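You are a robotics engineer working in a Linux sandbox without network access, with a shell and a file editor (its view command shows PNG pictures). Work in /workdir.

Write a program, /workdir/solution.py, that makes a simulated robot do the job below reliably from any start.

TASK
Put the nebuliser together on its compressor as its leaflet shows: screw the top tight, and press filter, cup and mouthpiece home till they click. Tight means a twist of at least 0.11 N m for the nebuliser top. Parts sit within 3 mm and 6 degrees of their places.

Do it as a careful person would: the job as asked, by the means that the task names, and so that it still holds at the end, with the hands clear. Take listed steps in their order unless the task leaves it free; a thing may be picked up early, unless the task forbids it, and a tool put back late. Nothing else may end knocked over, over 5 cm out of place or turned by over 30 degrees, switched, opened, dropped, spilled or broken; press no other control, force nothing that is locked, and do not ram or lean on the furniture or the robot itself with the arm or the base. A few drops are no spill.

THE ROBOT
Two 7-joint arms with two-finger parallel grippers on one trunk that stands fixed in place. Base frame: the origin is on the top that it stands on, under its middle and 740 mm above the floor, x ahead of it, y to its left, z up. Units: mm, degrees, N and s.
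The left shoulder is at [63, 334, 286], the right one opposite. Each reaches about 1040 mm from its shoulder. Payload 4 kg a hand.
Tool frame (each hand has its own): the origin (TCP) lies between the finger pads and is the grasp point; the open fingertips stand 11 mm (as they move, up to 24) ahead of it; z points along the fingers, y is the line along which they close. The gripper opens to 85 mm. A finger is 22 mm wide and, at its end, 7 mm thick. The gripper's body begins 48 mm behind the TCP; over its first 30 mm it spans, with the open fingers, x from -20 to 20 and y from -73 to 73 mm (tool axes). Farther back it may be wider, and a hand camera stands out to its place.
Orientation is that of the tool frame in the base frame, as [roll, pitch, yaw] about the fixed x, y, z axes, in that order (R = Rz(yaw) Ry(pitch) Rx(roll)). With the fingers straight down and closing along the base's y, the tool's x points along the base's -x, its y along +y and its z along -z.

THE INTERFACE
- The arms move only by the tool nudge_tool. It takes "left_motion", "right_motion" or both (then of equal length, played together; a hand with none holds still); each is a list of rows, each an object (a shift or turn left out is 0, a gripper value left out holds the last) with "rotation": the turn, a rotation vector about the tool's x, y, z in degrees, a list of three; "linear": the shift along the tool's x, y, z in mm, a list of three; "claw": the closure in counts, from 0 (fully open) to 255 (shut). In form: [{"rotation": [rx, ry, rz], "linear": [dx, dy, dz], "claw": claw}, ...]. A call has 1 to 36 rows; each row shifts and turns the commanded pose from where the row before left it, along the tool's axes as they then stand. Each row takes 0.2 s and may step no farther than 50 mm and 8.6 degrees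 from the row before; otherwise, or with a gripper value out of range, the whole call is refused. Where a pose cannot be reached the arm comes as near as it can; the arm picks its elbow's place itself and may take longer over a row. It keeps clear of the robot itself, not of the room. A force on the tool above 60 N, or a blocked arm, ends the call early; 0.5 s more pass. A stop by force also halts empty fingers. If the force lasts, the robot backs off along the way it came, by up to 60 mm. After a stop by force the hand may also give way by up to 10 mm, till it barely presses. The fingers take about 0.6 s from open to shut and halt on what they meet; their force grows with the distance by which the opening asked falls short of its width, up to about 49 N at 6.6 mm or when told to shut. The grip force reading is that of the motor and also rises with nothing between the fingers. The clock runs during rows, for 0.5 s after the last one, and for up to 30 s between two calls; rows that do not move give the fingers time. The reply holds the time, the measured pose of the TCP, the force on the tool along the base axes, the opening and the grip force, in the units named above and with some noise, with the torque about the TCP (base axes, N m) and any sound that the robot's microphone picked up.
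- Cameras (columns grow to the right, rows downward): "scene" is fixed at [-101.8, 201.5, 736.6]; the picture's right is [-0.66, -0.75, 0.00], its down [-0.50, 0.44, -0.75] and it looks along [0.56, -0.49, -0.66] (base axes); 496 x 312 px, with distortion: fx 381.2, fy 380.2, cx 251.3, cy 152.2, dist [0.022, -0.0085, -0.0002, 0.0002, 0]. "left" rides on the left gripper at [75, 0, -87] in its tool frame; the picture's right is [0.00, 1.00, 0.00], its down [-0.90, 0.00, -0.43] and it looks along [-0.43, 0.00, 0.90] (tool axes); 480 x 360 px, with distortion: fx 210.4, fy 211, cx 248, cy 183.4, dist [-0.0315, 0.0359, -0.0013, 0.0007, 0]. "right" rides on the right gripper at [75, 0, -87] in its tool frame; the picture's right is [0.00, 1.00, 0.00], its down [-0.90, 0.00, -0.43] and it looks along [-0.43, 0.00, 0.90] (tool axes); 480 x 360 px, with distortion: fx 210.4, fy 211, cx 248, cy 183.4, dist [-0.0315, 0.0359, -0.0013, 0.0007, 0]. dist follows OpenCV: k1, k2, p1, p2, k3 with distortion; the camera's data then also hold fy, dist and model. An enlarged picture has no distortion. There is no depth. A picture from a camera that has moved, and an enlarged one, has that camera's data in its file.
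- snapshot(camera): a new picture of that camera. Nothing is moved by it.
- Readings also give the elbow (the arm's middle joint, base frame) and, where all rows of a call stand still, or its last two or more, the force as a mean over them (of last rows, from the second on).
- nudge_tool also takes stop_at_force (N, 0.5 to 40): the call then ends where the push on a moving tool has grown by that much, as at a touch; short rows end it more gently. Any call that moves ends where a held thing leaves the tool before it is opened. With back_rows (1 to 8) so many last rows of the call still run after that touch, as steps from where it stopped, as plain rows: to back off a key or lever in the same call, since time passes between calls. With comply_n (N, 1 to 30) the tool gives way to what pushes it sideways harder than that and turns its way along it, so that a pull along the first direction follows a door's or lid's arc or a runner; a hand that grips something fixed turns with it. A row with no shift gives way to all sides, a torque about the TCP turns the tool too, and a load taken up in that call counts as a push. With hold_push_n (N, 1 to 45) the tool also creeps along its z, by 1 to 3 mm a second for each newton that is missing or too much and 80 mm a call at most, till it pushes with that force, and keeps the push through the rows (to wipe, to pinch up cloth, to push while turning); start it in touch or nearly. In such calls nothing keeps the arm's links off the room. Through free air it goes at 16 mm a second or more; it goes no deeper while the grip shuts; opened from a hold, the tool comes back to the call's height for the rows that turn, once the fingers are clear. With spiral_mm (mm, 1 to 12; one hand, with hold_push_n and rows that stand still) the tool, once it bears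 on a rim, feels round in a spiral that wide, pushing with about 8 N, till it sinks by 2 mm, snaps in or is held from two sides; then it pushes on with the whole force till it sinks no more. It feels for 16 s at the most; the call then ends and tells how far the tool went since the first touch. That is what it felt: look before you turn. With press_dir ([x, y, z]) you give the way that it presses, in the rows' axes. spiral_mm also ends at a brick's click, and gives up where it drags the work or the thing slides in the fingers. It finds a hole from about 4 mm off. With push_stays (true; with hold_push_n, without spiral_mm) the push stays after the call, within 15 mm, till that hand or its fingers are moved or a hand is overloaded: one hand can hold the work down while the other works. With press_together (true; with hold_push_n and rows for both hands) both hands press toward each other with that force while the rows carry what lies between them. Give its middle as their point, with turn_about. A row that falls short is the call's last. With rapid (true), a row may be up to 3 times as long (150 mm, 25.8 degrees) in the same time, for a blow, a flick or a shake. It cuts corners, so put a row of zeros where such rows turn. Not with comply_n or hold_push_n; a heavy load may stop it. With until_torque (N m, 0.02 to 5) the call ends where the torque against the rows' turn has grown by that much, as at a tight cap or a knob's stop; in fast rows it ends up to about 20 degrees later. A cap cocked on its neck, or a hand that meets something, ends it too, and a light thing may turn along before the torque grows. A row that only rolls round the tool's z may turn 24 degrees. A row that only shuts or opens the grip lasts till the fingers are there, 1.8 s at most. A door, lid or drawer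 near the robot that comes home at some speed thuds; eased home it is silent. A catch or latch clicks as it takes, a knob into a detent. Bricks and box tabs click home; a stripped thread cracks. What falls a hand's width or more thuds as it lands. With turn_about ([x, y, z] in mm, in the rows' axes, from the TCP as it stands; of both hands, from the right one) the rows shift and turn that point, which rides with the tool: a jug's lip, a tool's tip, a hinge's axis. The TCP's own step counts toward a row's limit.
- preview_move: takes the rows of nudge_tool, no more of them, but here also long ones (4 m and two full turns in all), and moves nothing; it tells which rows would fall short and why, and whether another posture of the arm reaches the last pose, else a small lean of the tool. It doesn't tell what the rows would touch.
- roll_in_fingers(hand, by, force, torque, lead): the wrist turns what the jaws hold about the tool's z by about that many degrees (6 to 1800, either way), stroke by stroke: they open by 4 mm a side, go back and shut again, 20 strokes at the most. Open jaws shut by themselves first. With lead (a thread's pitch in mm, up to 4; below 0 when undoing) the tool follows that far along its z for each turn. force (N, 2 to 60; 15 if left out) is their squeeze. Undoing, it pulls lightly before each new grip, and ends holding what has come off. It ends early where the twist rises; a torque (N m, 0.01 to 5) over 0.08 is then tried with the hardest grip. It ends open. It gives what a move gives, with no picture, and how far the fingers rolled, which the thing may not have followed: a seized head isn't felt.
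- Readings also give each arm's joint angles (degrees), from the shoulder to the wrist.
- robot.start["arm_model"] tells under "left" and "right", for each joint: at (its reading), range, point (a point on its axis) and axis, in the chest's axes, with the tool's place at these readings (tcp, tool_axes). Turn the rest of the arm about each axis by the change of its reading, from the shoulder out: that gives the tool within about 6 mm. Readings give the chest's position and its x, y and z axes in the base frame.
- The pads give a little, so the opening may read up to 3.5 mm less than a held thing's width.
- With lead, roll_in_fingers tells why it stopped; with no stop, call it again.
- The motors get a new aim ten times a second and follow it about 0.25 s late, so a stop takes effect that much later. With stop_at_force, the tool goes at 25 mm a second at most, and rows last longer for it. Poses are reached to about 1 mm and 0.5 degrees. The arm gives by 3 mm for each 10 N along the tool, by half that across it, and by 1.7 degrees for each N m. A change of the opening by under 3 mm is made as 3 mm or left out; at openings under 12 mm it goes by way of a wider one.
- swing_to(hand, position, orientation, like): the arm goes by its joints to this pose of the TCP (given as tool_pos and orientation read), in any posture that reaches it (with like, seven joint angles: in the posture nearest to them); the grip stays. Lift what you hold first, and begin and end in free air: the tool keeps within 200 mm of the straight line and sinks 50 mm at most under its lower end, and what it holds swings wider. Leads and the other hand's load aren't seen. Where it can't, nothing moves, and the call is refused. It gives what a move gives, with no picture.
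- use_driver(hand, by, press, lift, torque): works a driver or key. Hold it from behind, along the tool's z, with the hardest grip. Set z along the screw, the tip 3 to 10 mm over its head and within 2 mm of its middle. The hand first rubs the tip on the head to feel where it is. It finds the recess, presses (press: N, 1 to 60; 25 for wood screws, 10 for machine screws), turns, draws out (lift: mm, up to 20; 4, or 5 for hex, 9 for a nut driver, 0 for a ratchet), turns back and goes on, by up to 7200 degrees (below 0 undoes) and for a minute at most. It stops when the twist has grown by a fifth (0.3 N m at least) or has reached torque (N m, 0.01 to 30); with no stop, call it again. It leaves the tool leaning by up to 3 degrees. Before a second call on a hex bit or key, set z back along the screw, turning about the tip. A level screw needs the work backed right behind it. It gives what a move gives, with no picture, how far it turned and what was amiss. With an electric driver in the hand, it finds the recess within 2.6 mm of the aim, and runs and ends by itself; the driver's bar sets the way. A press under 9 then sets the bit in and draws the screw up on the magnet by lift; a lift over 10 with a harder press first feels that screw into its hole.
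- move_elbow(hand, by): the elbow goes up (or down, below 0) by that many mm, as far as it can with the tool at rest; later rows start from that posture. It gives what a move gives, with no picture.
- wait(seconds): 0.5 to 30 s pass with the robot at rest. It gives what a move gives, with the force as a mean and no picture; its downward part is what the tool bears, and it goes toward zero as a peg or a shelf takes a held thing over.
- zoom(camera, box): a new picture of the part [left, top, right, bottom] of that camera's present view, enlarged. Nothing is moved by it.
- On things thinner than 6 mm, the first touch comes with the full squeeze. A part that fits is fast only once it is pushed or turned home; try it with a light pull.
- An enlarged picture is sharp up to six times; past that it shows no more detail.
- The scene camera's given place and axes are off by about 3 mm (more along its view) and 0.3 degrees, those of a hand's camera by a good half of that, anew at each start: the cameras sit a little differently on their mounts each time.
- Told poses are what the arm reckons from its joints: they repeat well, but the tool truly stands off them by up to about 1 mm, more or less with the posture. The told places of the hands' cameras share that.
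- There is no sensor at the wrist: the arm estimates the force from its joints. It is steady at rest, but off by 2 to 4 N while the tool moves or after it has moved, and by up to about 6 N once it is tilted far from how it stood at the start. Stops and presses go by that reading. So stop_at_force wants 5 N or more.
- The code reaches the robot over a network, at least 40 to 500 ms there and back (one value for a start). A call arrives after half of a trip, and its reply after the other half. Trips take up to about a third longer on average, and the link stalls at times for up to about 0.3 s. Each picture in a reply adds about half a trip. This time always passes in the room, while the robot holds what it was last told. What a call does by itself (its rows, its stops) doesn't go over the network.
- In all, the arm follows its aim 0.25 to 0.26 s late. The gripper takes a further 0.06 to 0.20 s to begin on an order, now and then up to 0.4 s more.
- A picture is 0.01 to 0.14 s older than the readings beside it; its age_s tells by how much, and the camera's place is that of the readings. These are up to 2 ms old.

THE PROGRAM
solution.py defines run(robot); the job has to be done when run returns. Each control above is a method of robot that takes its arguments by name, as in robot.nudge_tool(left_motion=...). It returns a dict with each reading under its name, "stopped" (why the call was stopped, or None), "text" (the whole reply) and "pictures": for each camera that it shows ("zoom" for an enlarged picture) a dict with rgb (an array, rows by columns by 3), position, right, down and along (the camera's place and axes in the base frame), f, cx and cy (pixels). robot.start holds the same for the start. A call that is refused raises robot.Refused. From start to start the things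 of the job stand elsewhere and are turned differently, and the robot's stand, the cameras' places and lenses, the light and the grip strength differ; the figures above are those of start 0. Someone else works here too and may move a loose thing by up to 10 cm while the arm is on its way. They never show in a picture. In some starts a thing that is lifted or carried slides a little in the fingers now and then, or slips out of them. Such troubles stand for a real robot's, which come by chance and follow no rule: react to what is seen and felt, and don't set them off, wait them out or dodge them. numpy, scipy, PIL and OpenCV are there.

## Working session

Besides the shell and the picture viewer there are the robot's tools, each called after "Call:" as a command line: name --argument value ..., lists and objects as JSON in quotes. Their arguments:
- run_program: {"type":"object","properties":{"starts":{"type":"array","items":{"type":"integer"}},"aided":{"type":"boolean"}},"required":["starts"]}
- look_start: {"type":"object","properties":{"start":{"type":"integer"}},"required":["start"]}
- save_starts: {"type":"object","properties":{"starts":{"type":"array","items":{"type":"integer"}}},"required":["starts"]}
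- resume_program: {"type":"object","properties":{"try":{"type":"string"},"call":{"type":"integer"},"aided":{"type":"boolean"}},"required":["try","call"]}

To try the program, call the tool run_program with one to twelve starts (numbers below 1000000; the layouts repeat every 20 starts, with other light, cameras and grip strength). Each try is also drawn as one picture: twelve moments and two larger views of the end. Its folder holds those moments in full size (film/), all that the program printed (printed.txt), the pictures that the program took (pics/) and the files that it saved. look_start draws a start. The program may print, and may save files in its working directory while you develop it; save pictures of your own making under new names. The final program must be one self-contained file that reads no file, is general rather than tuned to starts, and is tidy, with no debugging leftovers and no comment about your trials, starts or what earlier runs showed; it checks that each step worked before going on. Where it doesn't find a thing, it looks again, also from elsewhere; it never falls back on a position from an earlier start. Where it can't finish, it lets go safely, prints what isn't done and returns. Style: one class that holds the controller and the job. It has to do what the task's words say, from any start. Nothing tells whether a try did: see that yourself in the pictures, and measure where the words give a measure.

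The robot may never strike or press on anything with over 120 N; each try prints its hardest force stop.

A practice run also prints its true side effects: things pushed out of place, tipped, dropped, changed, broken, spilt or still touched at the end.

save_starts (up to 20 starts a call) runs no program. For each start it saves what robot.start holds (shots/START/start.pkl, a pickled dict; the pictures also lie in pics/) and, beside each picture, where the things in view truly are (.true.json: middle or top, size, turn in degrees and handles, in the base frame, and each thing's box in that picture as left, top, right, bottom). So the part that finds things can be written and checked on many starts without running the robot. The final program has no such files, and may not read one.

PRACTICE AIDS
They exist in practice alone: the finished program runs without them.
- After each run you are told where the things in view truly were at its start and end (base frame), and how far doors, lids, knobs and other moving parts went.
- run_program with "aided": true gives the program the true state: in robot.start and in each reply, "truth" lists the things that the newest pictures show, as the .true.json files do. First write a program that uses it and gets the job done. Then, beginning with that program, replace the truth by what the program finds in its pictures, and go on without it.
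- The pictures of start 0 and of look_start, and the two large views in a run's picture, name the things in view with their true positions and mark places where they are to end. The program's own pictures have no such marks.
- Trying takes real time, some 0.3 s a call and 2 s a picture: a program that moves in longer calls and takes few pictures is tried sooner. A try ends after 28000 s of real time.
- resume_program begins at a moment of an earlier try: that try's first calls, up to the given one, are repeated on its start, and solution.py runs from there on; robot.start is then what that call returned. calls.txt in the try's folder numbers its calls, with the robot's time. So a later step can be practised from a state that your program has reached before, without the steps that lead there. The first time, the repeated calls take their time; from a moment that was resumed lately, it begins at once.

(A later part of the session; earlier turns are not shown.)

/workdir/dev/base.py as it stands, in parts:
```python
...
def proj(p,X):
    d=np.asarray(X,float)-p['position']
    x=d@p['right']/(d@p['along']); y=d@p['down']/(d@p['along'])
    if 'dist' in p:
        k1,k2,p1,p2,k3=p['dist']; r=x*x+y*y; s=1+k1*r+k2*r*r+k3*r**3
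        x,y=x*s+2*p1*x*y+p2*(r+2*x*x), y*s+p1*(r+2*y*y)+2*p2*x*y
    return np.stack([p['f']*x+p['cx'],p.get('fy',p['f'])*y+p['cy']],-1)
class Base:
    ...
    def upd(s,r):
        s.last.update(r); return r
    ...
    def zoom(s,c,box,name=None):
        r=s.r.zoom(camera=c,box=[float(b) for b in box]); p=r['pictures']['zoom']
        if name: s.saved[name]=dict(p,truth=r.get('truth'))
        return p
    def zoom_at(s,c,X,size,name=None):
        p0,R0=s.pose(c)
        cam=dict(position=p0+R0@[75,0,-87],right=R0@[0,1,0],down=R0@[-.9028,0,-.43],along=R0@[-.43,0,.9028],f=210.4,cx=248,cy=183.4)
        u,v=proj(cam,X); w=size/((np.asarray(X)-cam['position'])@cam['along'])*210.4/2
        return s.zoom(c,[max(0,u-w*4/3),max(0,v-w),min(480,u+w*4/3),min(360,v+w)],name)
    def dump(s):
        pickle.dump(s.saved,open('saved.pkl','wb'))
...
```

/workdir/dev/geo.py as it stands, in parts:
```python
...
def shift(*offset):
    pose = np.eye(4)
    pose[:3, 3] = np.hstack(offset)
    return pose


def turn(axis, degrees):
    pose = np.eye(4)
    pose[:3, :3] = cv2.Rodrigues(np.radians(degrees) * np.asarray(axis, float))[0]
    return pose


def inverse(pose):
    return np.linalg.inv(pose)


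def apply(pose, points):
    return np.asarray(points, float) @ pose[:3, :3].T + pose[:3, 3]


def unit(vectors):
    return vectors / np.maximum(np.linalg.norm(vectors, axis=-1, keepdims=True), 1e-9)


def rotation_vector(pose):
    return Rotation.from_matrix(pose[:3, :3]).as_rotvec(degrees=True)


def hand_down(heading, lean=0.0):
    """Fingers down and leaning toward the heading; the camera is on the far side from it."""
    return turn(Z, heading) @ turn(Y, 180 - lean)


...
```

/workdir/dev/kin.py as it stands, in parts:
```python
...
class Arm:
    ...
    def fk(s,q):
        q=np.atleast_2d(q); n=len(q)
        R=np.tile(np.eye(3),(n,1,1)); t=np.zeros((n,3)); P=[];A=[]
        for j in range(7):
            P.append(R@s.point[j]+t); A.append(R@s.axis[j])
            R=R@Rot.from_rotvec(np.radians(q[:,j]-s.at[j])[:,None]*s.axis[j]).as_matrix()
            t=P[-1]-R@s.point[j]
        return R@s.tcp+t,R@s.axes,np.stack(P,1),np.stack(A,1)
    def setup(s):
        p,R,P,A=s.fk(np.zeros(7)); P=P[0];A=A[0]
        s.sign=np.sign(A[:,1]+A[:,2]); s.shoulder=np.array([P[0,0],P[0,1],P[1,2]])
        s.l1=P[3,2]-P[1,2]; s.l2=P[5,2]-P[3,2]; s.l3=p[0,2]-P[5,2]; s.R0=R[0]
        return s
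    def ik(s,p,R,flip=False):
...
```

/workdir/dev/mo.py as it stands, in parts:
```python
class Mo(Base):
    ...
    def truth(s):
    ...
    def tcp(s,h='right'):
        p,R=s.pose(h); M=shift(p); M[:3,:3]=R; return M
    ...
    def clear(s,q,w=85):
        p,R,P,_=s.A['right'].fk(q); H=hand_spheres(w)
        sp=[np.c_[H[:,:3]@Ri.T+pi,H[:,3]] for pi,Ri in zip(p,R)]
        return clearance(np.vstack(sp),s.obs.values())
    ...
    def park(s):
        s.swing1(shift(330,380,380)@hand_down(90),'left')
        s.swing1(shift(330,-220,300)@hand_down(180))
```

```bash
cd /workdir; cat > dev/show.py <<'E'
import sys,pickle,re
from PIL import Image, ImageDraw
def sheet(items,out,cols=4,scale=1):
    ims=[]
    for n,a in items:
        i=Image.fromarray(a)
        if scale!=1: i=i.resize((int(i.width*scale),int(i.height*scale)),Image.LANCZOS)
        ImageDraw.Draw(i).text((2,2),str(n),fill=(255,255,0)); ims.append(i)
    w=max(i.width for i in ims);h=max(i.height for i in ims)
    W=Image.new('RGB',(w*min(cols,len(ims)),h*((len(ims)+cols-1)//cols)))
    for k,i in enumerate(ims): W.paste(i,(w*(k%cols),h*(k//cols)))
    W.save(out)
if __name__=='__main__':
    d=pickle.load(open(sys.argv[1]+'/saved.pkl','rb'))
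    sheet([(n,p['rgb']) for n,p in d.items() if re.search(sys.argv[2],n)],'view/a.png',int(sys.argv[3]),float(sys.argv[4]))
E
ls runs/007_start8; python3 dev/show.py runs/007_start8 _ 5 0.66
```

```text
calls.txt
film
film.png
pics
printed.txt
saved.pkl
solution.py
```

View /workdir/view/a.png

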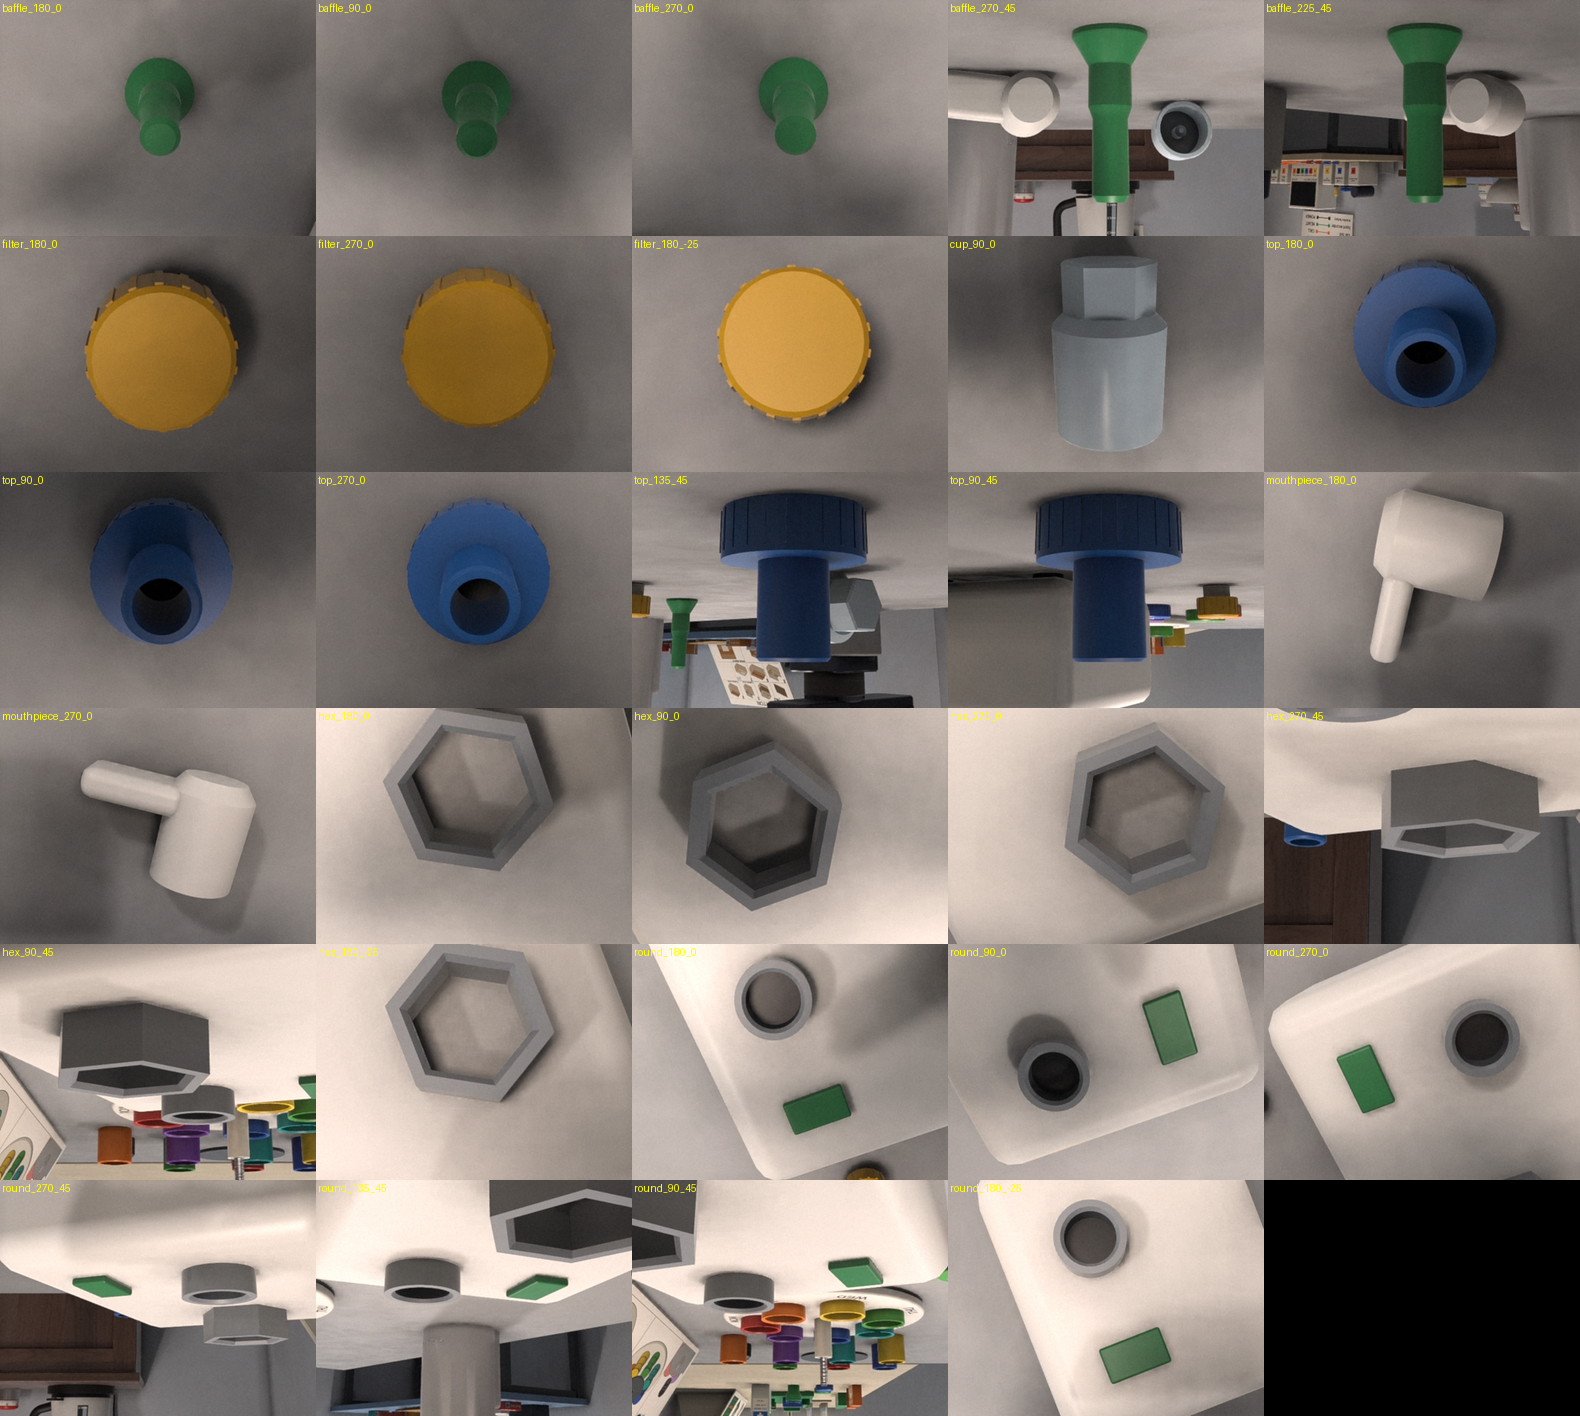

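```bash
cd /workdir; cat > dev/shape.py <<'E'
import sys; sys.path.insert(0,'dev')
from base import *
from geo import *
from show import sheet
from scipy.optimize import least_squares
np.set_printoptions(precision=2,suppress=True,linewidth=150)
def rings(prof,n=48,c=(0,0),ph=0):
    a=np.arange(n)*2*np.pi/n+np.radians(ph)
    return np.vstack([np.c_[c[0]+r*np.cos(a),c[1]+r*np.sin(a),np.full(n,z)] for r,z in prof])
def rbox(c,h,r):
    e=np.radians(np.linspace(0,90,6)); d=np.array([(np.cos(a)*np.cos(b),np.sin(a)*np.cos(b),np.sin(b)) for a in e for b in e])
    return np.vstack([np.array(c)+np.array(s)*(np.array(h)-r+r*d) for s in itertools.product((-1,1),repeat=3)])
def contour(layers,pose,pic,step=4):
    I=[];W=[];N=[];o=0
    for layer in layers:
        hulls=[]
        for V in layer:
            uv=proj(pic,apply(pose,V)).astype(np.float32); k=cv2.convexHull(uv,returnPoints=False)[:,0]; hulls.append((uv[k],k+o)); o+=len(V)
        for j,(uv,k) in enumerate(hulls):
            if np.abs(uv).max()>5000: continue
            d=np.roll(uv,-1,0)-uv; L=np.linalg.norm(d,axis=1); cum=np.r_[0,np.cumsum(L)]
            s=np.arange(step/2,cum[-1],step); e=np.searchsorted(cum,s,'right')-1; w=(s-cum[e])/L[e]
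            p=uv[e]+w[:,None]*d[e]; n=np.c_[d[e,1],-d[e,0]]/L[e,None]
            ok=(p>4).all(1)&(p<[475,355]).all(1)
            for i,(u2,_) in enumerate(hulls):
                if i!=j:
                    d2=unit(np.roll(u2,-1,0)-u2); n2=np.c_[d2[:,1],-d2[:,0]]
                    ok&=((p@n2.T-(u2*n2).sum(1)).max(1)>1)
            I.append(np.c_[k[e],np.roll(k,-1)[e]][ok]);W.append(w[ok]);N.append(n[ok])
    return np.vstack(I),np.hstack(W),np.vstack(N)
def edges(pic,p,n,L):
    im=cv2.GaussianBlur(np.log(pic['rgb'].astype(np.float32)+25),(0,0),1.0)
    t=np.arange(-L-1,L+1.1,0.5); q=(p[:,None]+t[None,:,None]*n[:,None]).astype(np.float32)
    v=cv2.remap(im,q[...,0],q[...,1],cv2.INTER_CUBIC,borderMode=cv2.BORDER_REPLICATE)
    g=np.linalg.norm(v[:,4:]-v[:,:-4],axis=2); t=t[2:-2]
    pk=(g>=np.roll(g,1,1))&(g>=np.roll(g,-1,1)); pk[:,[0,-1]]=False
    sc=pk*np.minimum(g,0.2+0.1*g)*np.exp(-(t/L)**2); k=np.clip(sc.argmax(1),1,len(t)-2); i=np.arange(len(p))
    a,b,c=g[i,k-1],g[i,k],g[i,k+1]
    return t[k]+0.5*np.clip((a-c)/(2*(a-2*b+c)-1e-9),-1,1), (sc[i,k]>0.02)
def m_comp(s): return [[rings([(s[0],s[1]),(s[0],s[2])],6,(s[3],s[4]),30),rings([(s[5],s[1]),(s[5],s[6])],48,(s[7],s[8])),rbox([s[9],s[10],s[1]+s[13]/2],[s[11],s[12],s[13]/2],0.6)],[rbox([0,0,s[1]/2],[80,60,s[1]/2],s[14])]]
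def m_baffle(s): return [[rings([(s[0],0),(s[0],s[1]),(s[2],s[3])]),rings([(s[2],s[3]),(s[2],s[4]),(s[5],s[6])]),rings([(s[5],s[6]),(s[5],s[7]),(s[8],s[9])])]]
def m_top(s): return [[rings([(s[0],0),(s[0],s[1]),(s[2],s[3])]),rings([(s[2],s[3]),(s[4],s[5]),(s[6],s[7])])]]
def m_filter(s): return [[rings([(s[0],0),(s[0],s[1])]),rings([(s[2],s[1]),(s[2],s[3]),(s[4],s[5])])]]
def m_cup(s): return [[rings([(s[0],0),(s[0],s[1])],6),rings([(s[2],s[1]),(s[3],s[4]),(s[3],s[5]),(s[6],s[7])])]]
def m_mouth(s): return [[rings([(s[0],0),(s[0],s[1]),(s[2],s[3])]),rbox([0,-s[4]/2,s[5]],[s[6],s[4]/2,s[7]],s[8])]]
up=lambda p:shift(p[0],p[1],0)@turn(Z,p[2])
O=dict(comp=[m_comp,[22,78,92,-40,0,12,86,40,-15,40,30,12,7,2.5,12],up,[413,-72,111],'hex_|round_'],
 baffle=[m_baffle,[13.5,1,7.3,12,26,5.5,30,55,4.5,56],up,[192,3,0],'baffle|top_135'],
 top=[m_top,[22.3,17,11,21,10.5,44,9.5,45],up,[364,-302,0],'top_'],
 filter=[m_filter,[9,8,13.3,20,12,21],up,[290,-77,0],'filter|top_90_45'],
 cup=[m_cup,[16.2,14,15,19,18,57,18,58],lambda p:shift(p[0],p[1],19)@turn(Z,p[2])@turn(X,90)@turn(Z,p[3])@shift(0,0,-29),[243,-206,-61,0],'cup|baffle_270_45|top_135'],
 mouth=[m_mouth,[14.5,31,10,36,41.5,26,11,5,3],lambda p:shift(p[0],p[1],14.5)@turn(Z,p[2])@turn(X,90)@turn(Z,p[3])@shift(0,13.5,-18),[138,-78,167,85],'mouth|baffle_2.._45'])
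if __name__=='__main__':
    import re
    D=pickle.load(open('runs/007_start8/saved.pkl','rb')); names=[n for n in D if '_' in n]
    x=[0]*6; sig=[2]*3+[.2]*3; sl={}
    for n in names: sl[n]=slice(len(x),len(x)+3); x+=[0,0,0]; sig+=[.3]*3
    for n,o in O.items():
        sl[n,'s']=slice(len(x),len(x)+len(o[1])); x+=o[1]; sig+=[1.5]*len(o[1]); sl[n,'p']=slice(len(x),len(x)+len(o[3])); x+=o[3]; sig+=[.4,.4,.5,20][:len(o[3])]
    x0=np.array(x,float); x=x0.copy(); sig=np.array(sig)
    def cam(x,n):
        p=dict(D[n]); R=np.c_[p['right'],p['down'],p['along']]; p['position']=p['position']+R@x[:3]+x[sl[n]]
        p['right'],p['down'],p['along']=(R@Rot.from_rotvec(x[3:6],degrees=True).as_matrix()).T; return p
    def verts(x,n): return apply(O[n][2](x[sl[n,'p']]),np.vstack(sum(O[n][0](x[sl[n,'s']]),[])))
    for it,L in enumerate([25,20,14,10,8,6,4,3,3]):
        obs=[]
        for n,o in O.items():
            V=verts(x,n)
            for v in names:
                if re.search(o[4],v):
                    c=cam(x,v); I,W,N=contour(o[0](x[sl[n,'s']]),o[2](x[sl[n,'p']]),c)
                    p=proj(c,V[I[:,0]]*(1-W[:,None])+V[I[:,1]]*W[:,None]); t,ok=edges(c,p,N,L)
                    obs.append((n,v,I[ok],W[ok],N[ok],(p+t[:,None]*N)[ok],p,1/np.sqrt(1+(t[ok]/(L/4))**2)))
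        def res(x):
            V={n:verts(x,n) for n in O}; C={v:cam(x,v) for v in names}
            return np.hstack([w*((proj(C[v],V[n][I[:,0]]*(1-W[:,None])+V[n][I[:,1]]*W[:,None])-q)*N).sum(1)/L for n,v,I,W,N,q,_,w in obs]+[(x-x0)/sig])
        r=least_squares(res,x,max_nfev=3); x=r.x; print(L,np.median(np.abs(r.fun))*L)
    print('cam',x[:6]); print('views',np.array([x[sl[n]] for n in names]).std(0))
    for n in O: print(n,x[sl[n,'s']],x[sl[n,'p']])
    ims={v:D[v]['rgb'].copy() for v in names}
    for n,v,I,W,N,q,p,w in obs:
        for a in p: cv2.circle(ims[v],(int(round(a[0])),int(round(a[1]))),1,(255,0,0),-1)
    sheet([(v,ims[v]) for v in ['baffle_270_45','filter_180_0','cup_90_0','top_135_45','top_90_45','mouthpiece_180_0','mouthpiece_270_0','hex_270_0','hex_90_45','round_90_0','round_270_45','round_180_-25']],'view/a.png',4,0.85)
E
time python3 dev/shape.py
```

```text
25 1.8826222799633154
20 1.3231373823262793
14 0.959259028471662
10 0.725253302093669
8 0.5911721017472962
6 0.4913575683520417
4 0.3848368626341087
3 0.3265427538000505
3 0.32907901158224145
cam [-0.79  0.23 -0.49 -0.21  0.11  0.03]
views [0.1 0.1 0.1]
comp [ 21.23  78.    91.74 -38.52  -0.62  11.72  85.91  41.33 -15.12  44.02  29.07  11.92   6.89   2.68  12.03] [413.05 -72.24 111.01]
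baffle [13.43  1.94  7.39 12.05 26.01  6.07 29.79 53.3   4.5  56.14] [192.23   3.41   0.  ]
top [22.58 15.83 10.84 21.02 10.9  43.92  9.64 45.02] [ 364.43 -302.11    0.01]
filter [ 8.9   8.46 13.53 19.95 12.12 21.44] [289.72 -76.8    0.  ]
cup [16.46 14.3  14.94 18.79 18.12 56.86 17.86 57.19] [ 242.99 -205.87  -60.91    0.47]
mouth [14.56 31.11 10.37 36.07 41.86 27.08 10.05  5.07  4.01] [138.45 -78.2  167.16  87.92]
real	0m21.130s
user	0m24.669s
sys	0m0.426s
```

View /workdir/view/a.png

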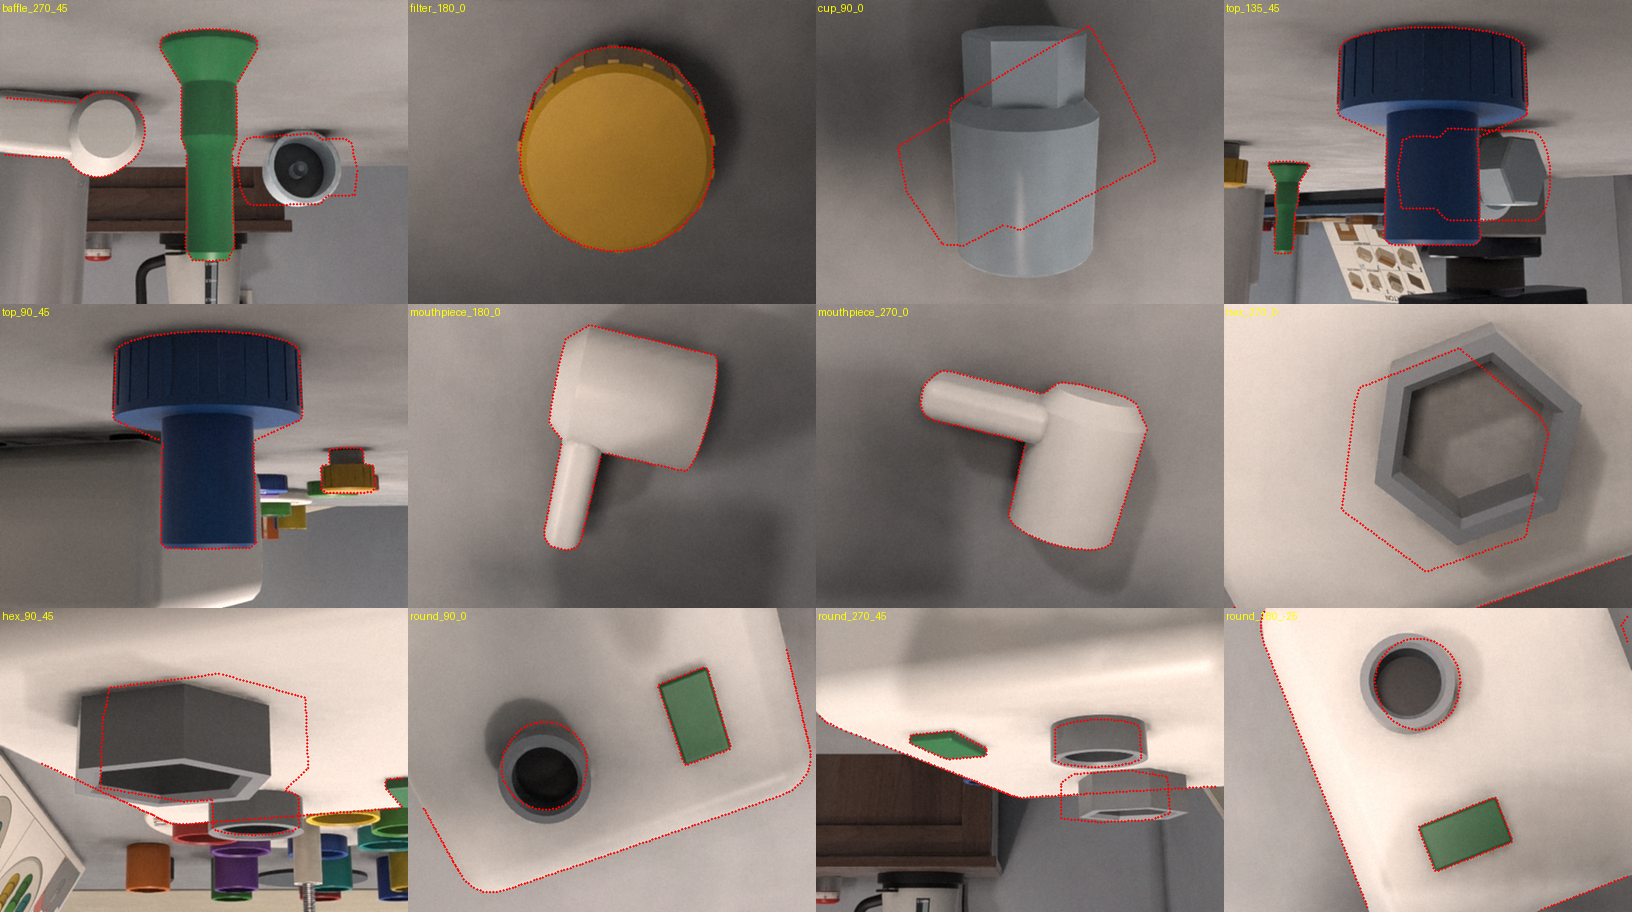

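```bash
cd /workdir; python3 - <<'E'
s=open('dev/shape.py').read()
s=s.replace("[22,78,92,-40,0,12,86,40,-15,40,30,12,7,2.5,12]","[21.3,78,92,-38,-8,13.6,86.5,42,-17,44,29,12,7,2.5,12]")
s=s.replace("def m_top(s): return [[rings([(s[0],0),(s[0],s[1]),(s[2],s[3])]),rings([(s[2],s[3]),","def m_top(s): return [[rings([(s[0],0),(s[0],s[1])]),rings([(s[2],s[1]),")
s=s.replace("[243,-206,-61,0]","[243,-206,178,0]").replace("[.4,.4,.5,20]","[.4,.4,2,20]")
open('dev/shape.py','w').write(s)
E
python3 dev/shape.py | tail -9
```

```text
3 0.2608475361665883
cam [-0.76  0.42 -0.26 -0.15  0.11 -0.02]
views [0.1  0.09 0.1 ]
comp [ 20.84  77.87  91.95 -35.96  -8.07  13.    86.79  44.11 -16.01  44.07  29.08  11.89   6.87   2.75  11.96] [413.09 -72.12 111.09]
baffle [13.43  1.88  7.37 12.   25.95  6.05 29.78 53.43  4.44 56.06] [192.23   3.41   0.03]
top [22.52 16.02 10.83 21.   10.88 43.94  9.62 44.99] [ 364.39 -302.11    0.04]
filter [ 8.9   8.32 13.52 19.91 12.01 21.13] [289.69 -76.81   0.06]
cup [15.2  14.14 14.65 19.13 19.34 56.68 18.2  58.02] [ 243.12 -205.72  180.33   -2.24]
mouth [14.55 31.14 10.35 36.05 41.79 27.1   9.89  5.07  3.91] [138.43 -78.21 167.23  88.37]
```

View /workdir/view/a.png

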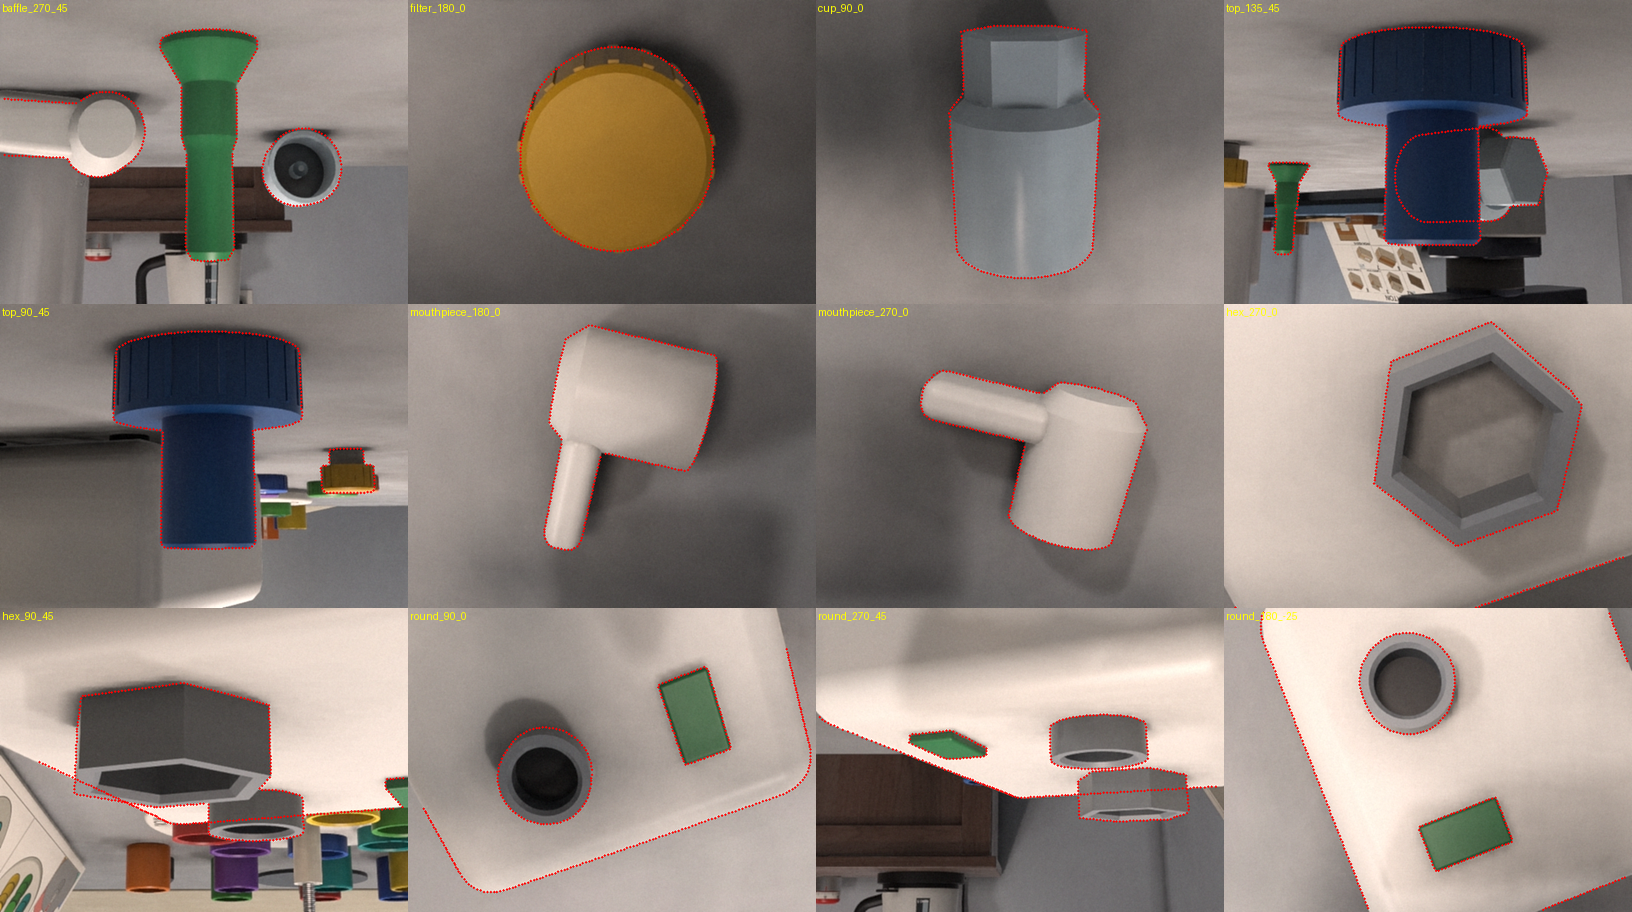

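```bash
cd /workdir; cat >> dev/mo.py <<'E'
class Ex(Mo):
    cmd=None
    def swing1(s,M,h='right'):
        Mo.swing1(s,M,h)
        if h=='right': s.cmd=M
    def rep(s,tag,r):
        s.upd(r); ex=[l for l in r['text'].split('\n') if not l.startswith(('left','right_','chest','clock','right joints'))]
        print(tag,s.last['clock'],s.last['right_tool_pos'],s.last['right_orientation'],'F',s.last['right_ft_force'],'T',s.last['right_ft_torque'],'w',s.last['right_width'],s.last['right_gripper_force'],ex)
        return r
    def go(s,M,step=25,dang=8,tag=None,still=0,**kw):
        if s.cmd is None: s.cmd=s.tcp()
        D=inverse(s.cmd)@M; rv=rotation_vector(D); n=max(1,int(np.ceil(max(np.linalg.norm(D[:3,3])/step,np.linalg.norm(rv)/dang))))
        rows=[{'linear':Rot.from_rotvec(-rv*i/n,degrees=True).apply(D[:3,3]/n).tolist(),'rotation':(rv/n).tolist()} for i in range(n)]+[{}]*still
        r=s.upd(s.r.nudge_tool(right_motion=rows,**kw))
        if tag or r['stopped']: s.rep(tag,r)
        s.cmd=s.tcp() if r['stopped'] or 'hold_push_n' in kw else M
        return r
    def grip(s,w,tag=None):
        r=s.upd(s.r.nudge_tool(right_motion=[{'claw':int(np.clip(round(255*(1-w/85)),0,255))}]))
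        if tag: s.rep(tag,r)
    def look(s,name,z=20,size=90): s.zoom_at('right',apply(s.tcp(),[0,0,z]),size,name)
C=shift(413.09,-72.12,0)@turn(Z,111.09)
HEX=C@shift(-36,-8,78)@turn(Z,30); RND=C@shift(44,-16,78)
U=lambda z:shift(0,0,z)
E
cat > dev/e5.py <<'E'
def run(robot):
    b=Ex(robot); b.park(); b.truth()
    G=shift(289.7,-76.8,30.5)@hand_down(180)
    b.grip(42); b.swing1(U(100)@G); b.go(G,still=2,tag='at'); b.grip(22,'grip'); b.look('f0')
    b.go(U(110)@G); P=shift(RND[:3,3])@U(30.5)@hand_down(180)
    b.go(U(32)@P); b.go(U(13)@P,still=2,tag='above'); b.look('f1')
    for z in (9,7,5,3,1,-1,-3,-5,-7,-9):
        r=b.go(U(z)@P,still=2,tag='z%d'%z)
        if 'click' in r['text']: print({k:v for k,v in r.items() if not k.startswith(('left','right','chest','text','truth'))}); break
    b.go(P); b.grip(42,'open'); b.look('f2'); b.go(U(60)@P)
    cup=shift(243.12,-205.72,19)@turn(Z,180.33)@turn(X,90)@turn(Z,-2.24)@shift(0,0,-29)
    G=shift(apply(cup,[0,0,38]))@hand_down(-90+0.33,45)@shift(0,0,-14)
    print(b.q(G),b.q(G@turn(Z,180)))
    G=G@turn(Z,180)
    b.swing1(U(120)@G); b.grip(52); b.go(G,still=2,tag='at'); b.look('c0'); b.grip(32,'grip'); b.go(U(130)@G); b.look('c1')
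    rel=inverse(cup)@G
    opts=[]
    for k in range(6):
        P=HEX@turn(Z,60*k)@rel; q=b.q(P)
        if q is not None: print(k,q.round(),b.clear(b.q(U(25)@P),38)); opts.append((abs(q[6])+abs(q[4]),k,P))
    P=min(opts)[2]
    b.swing1(U(50)@P); b.look('c2'); b.go(U(18)@P,still=2,tag='above'); b.look('c3')
    for z in (14,12,9,6,3,1,-1,-3,-5,-7,-9):
        r=b.go(U(z)@P,still=2,tag='z%d'%z)
        if 'click' in r['text'] or b.last['right_ft_force'][2]>40: break
    b.look('c4')
    b.dump()
E
cat dev/base.py dev/kin.py dev/geo.py dev/mo.py dev/e5.py > solution.py
```

```text
(no output)
```

Call:
run_program --starts '[8]' --aided true

```text
start 8: the program ran to its end; ended at 96 s after 49 calls; force stops 0; side effects: neb cup is still touched; picture: runs/008_start8/film.png
truly, at the start (base frame, mm): nebuliser compressor middle [413.0, -72.0, 46.0], turned 111.0 degrees; green baffle middle [192.0, 3.0, 28.0], turned 91.0 degrees; yellow air filter middle [290.0, -77.0, 11.0], turned 82.0 degrees; medicine cup middle [243.0, -206.0, 19.0], turned -61.0 degrees; nebuliser top middle [364.0, -302.0, 23.0], turned 52.0 degrees; white mouthpiece middle [138.0, -78.0, 13.0], turned 167.0 degrees; nebuliser leaflet middle [623.0, -189.0, 133.0], turned -90.0 degrees; yellow pot lid middle [400.0, 107.0, 6.0], turned -65.0 degrees; blue pot lid middle [323.0, 108.0, 6.0], turned -87.0 degrees; teal pot lid middle [469.0, 183.0, 6.0], turned -54.0 degrees; red pot lid middle [398.0, 182.0, 6.0], turned -76.0 degrees; purple pot lid middle [322.0, 181.0, 6.0], turned -98.0 degrees; orange pot lid middle [254.0, 109.0, 6.0], turned -109.0 degrees; green pot lid middle [256.0, 180.0, 6.0], turned -120.0 degrees
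truly, at the end (base frame, mm): nebuliser compressor middle [392.0, -21.0, 46.0], turned 111.0 degrees; green baffle middle [192.0, 3.0, 28.0], turned 91.0 degrees; yellow air filter middle [402.0, -14.0, 92.0], turned -16.0 degrees; medicine cup middle [434.0, -103.0, 107.0], turned 53.0 degrees; nebuliser top middle [364.0, -302.0, 23.0], turned 52.0 degrees; white mouthpiece middle [138.0, -78.0, 13.0], turned 167.0 degrees; nebuliser leaflet middle [623.0, -189.0, 133.0], turned -90.0 degrees; yellow pot lid middle [400.0, 107.0, 6.0], turned -65.0 degrees; blue pot lid middle [323.0, 108.0, 6.0], turned -87.0 degrees; orange pot lid middle [254.0, 109.0, 6.0], turned -109.0 degrees; teal pot lid middle [469.0, 183.0, 6.0], turned -54.0 degrees; red pot lid middle [398.0, 182.0, 6.0], turned -76.0 degrees; purple pot lid middle [322.0, 181.0, 6.0], turned -98.0 degrees; green pot lid middle [256.0, 180.0, 6.0], turned -120.0 degrees; carousel base middle [358.0, 340.0, 41.0], turned -90.0 degrees; carousel leaflet middle [627.0, 380.0, 133.0], turned -90.0 degrees
.4, -2.5, 22.6] T [-0.23, 0.01, -0.08] w 26.8 17.9 []
z-3 37.5 [413.1, -24.2, 116.7] [-179.9, -0.3, 0.0] F [-4.3, -1.8, 21.8] T [-0.18, -0.02, -0.01] w 26.8 17.5 []
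z-5 39.1 [413.5, -24.5, 115.8] [-180.0, -0.3, 0.0] F [-3.6, -2.7, 23.2] T [-0.31, 0.06, -0.02] w 26.5 17.5 []
z-7 40.7 [413.5, -24.5, 115.8] [179.9, -0.3, 0.0] F [-4.4, -3.2, 26.6] T [-0.39, 0.08, -0.02] w 26.5 18.1 []
z-9 42.2 [413.4, -24.4, 115.8] [179.8, -0.4, 0.0] F [-5.5, -3.5, 30.6] T [-0.5, 0.1, 0.0] w 26.5 17.4 []
open 45.6 [412.8, -25.2, 115.7] [-180.0, -0.3, 0.0] F [-1.6, 0.3, -1.6] T [0.01, -0.13, 0.0] w 42.5 0.1 []
[ 63.35875184  50.75336076  -0.         114.65719839  22.14266874
  58.28611697   7.71932829] None
at 59.1 [243.3, -187.3, 28.3] [179.9, -44.9, -89.6] F [-1.9, -0.8, 0.4] T [0.04, -0.46, 0.04] w 52.5 0.0 []
grip 61.8 [243.4, -187.2, 28.4] [179.9, -44.9, -89.6] F [-1.9, -0.6, 0.4] T [0.01, -0.44, 0.05] w 38.0 22.0 []
1 [  2.  42.  -0. 102. -47.  65. -37.] 35.95911764859227
2 [ 18.  59.  -0.  61. -18. 102. -22.] 24.338054017178024
3 [ 39.  62.  -0.  54.  11. 108.  14.] 35.7758116527539
4 [57. 47. -0. 90. 37. 76. 36.] 35.69745320411906
5 [ 60.  30.  -0. 135.  98.  41.  21.] 35.73457266724637
above 77.3 [439.3, -95.0, 143.6] [-179.7, 45.0, 53.3] F [-2.5, 0.5, -1.3] T [-0.12, -0.23, 0.03] w 38.0 22.1 []
z14 79.5 [439.2, -95.3, 140.0] [-179.7, 45.0, 53.3] F [-2.6, 0.8, -0.3] T [-0.09, -0.2, 0.02] w 38.0 22.3 []
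z12 81.1 [439.2, -95.4, 137.9] [-179.7, 45.0, 53.3] F [-2.6, 1.1, 0.1] T [-0.06, -0.25, 0.11] w 38.0 21.8 []
z9 82.6 [439.3, -95.2, 135.0] [-179.7, 45.0, 53.3] F [-2.6, 0.9, 0.8] T [-0.15, -0.33, 0.23] w 38.0 22.0 []
z6 84.2 [439.5, -95.2, 131.4] [-179.7, 45.0, 53.3] F [-3.4, -1.2, 1.7] T [0.12, -0.56, 0.15] w 38.0 22.3 []
z3 85.7 [439.6, -95.1, 129.1] [-179.7, 45.0, 53.3] F [-2.1, -0.7, 1.6] T [0.2, -0.38, 0.0] w 38.0 22.5 []
z1 87.3 [439.7, -95.2, 127.3] [-179.7, 45.0, 53.3] F [-2.6, -0.1, 1.3] T [0.04, -0.41, 0.07] w 38.0 21.9 []
z-1 88.9 [439.7, -95.2, 125.4] [-179.7, 45.0, 53.3] F [-3.4, -0.4, 2.5] T [0.18, -0.52, 0.16] w 38.0 21.9 []
z-3 90.4 [439.7, -95.2, 125.4] [-179.6, 45.0, 53.3] F [-3.9, -0.7, 6.5] T [0.17, -0.52, 0.16] w 38.0 22.3 []
z-5 92.0 [439.8, -95.2, 125.3] [-179.6, 45.0, 53.4] F [-4.5, -1.1, 10.4] T [0.16, -0.45, 0.15] w 38.0 22.1 []
z-7 93.5 [439.8, -95.2, 125.3] [-179.6, 45.1, 53.4] F [-5.1, -1.6, 14.5] T [0.18, -0.41, 0.18] w 38.0 22.1 []
z-9 95.1 [439.9, -95.2, 125.3] [-179.5, 45.1, 53.4] F [-5.7, -2.1, 18.4] T [0.16, -0.37, 0.17] w 38.0 22.1 []
```

```bash
cd /workdir; cat > /tmp/t.py <<'E'
import sys; sys.path.insert(0,'dev')
from kin import *
from geo import *
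import pickle
np.set_printoptions(precision=0,suppress=True,linewidth=150)
for h,M in (('left',shift(330,380,400)@hand_down(70)),('right',shift(400,-200,320)@hand_down(180))):
  out=[]
  for st in range(20):
    S=pickle.load(open(f'shots/{st}/start.pkl','rb'))
    a=Arm(S['arm_model'][h],S['chest position']).setup()
    q=a.ik(M[:3,3],M[:3,:3]); p,R,P,A=a.fk(np.linspace(a.at,q,30))
    out.append((int(p[:,2].min()-p[0,2]),int(p[:,2].min()),int(P[:,:,0].max()),int(np.abs(q-a.at).max())))
  print(h,q,out)
E
python3 /tmp/t.py
cat > dev/e6.py <<'E'
def run(robot):
    b=Ex(robot)
    b.swing1(shift(330,380,400)@hand_down(70),'left')
    for i,p in enumerate([(400,-200,320),(230,-130,300)]):
        b.swing1(shift(p)@hand_down(180)); b.upd(robot.wait(seconds=0.5))
        if i==0: b.truth()
        b.zoom('right',[0,0,480,360],f'wide{i}'); b.saved[f'wide{i}']['last']={k:v for k,v in b.last.items() if k.startswith('right')}
        for n in ('compressor','baffle','filter','cup','top','mouthpiece'):
            try: b.zoom_at('right',np.array(b.T[n]['centre'])+[0,0,20*(n=='compressor')],250 if n=='compressor' else 120,f'{n}{i}')
            except robot.Refused as e: pass
    L=b.T['leaflet']['centre']
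    b.swing1(shift(L[0]-100,L[1]-100,330)@hand_down(180,-20))
    b.zoom_at('right',[L[0]-50,L[1]-110,75],190,'leaf')
    b.saved['wide0']['T']=b.T
    b.dump()
E
cat dev/base.py dev/kin.py dev/geo.py dev/mo.py dev/e6.py > solution.py
```

```text
left [-10.  -5.   0.  95.   0.  91. 120.] [(0, 300, 553, 58), (0, 381, 473, 46), (0, 285, 549, 61), (0, 311, 490, 61), (0, 382, 461, 38), (0, 332, 425, 50), (0, 307, 544, 50), (0, 291, 545, 48), (0, 359, 468, 38), (0, 382, 485, 56), (0, 381, 483, 55), (0, 311, 545, 56), (0, 291, 546, 51), (0, 293, 542, 43), (0, 371, 471, 45), (0, 297, 545, 48), (0, 287, 548, 54), (0, 377, 482, 56), (0, 341, 427, 51), (0, 381, 476, 53)]
right [ 21.   8.  -0.  95.  -0.  77. -21.] [(-21, 320, 451, 115), (0, 311, 463, 116), (-32, 320, 456, 122), (-1, 318, 425, 126), (-15, 319, 399, 152), (-6, 309, 466, 121), (0, 306, 478, 117), (-23, 279, 450, 113), (-3, 296, 454, 129), (-39, 320, 407, 132), (-11, 316, 491, 117), (0, 277, 430, 129), (-42, 304, 446, 114), (-32, 319, 441, 124), (0, 290, 492, 113), (0, 297, 461, 116), (-32, 320, 454, 118), (-32, 320, 419, 123), (-8, 309, 484, 120), (-25, 294, 484, 124)]
```

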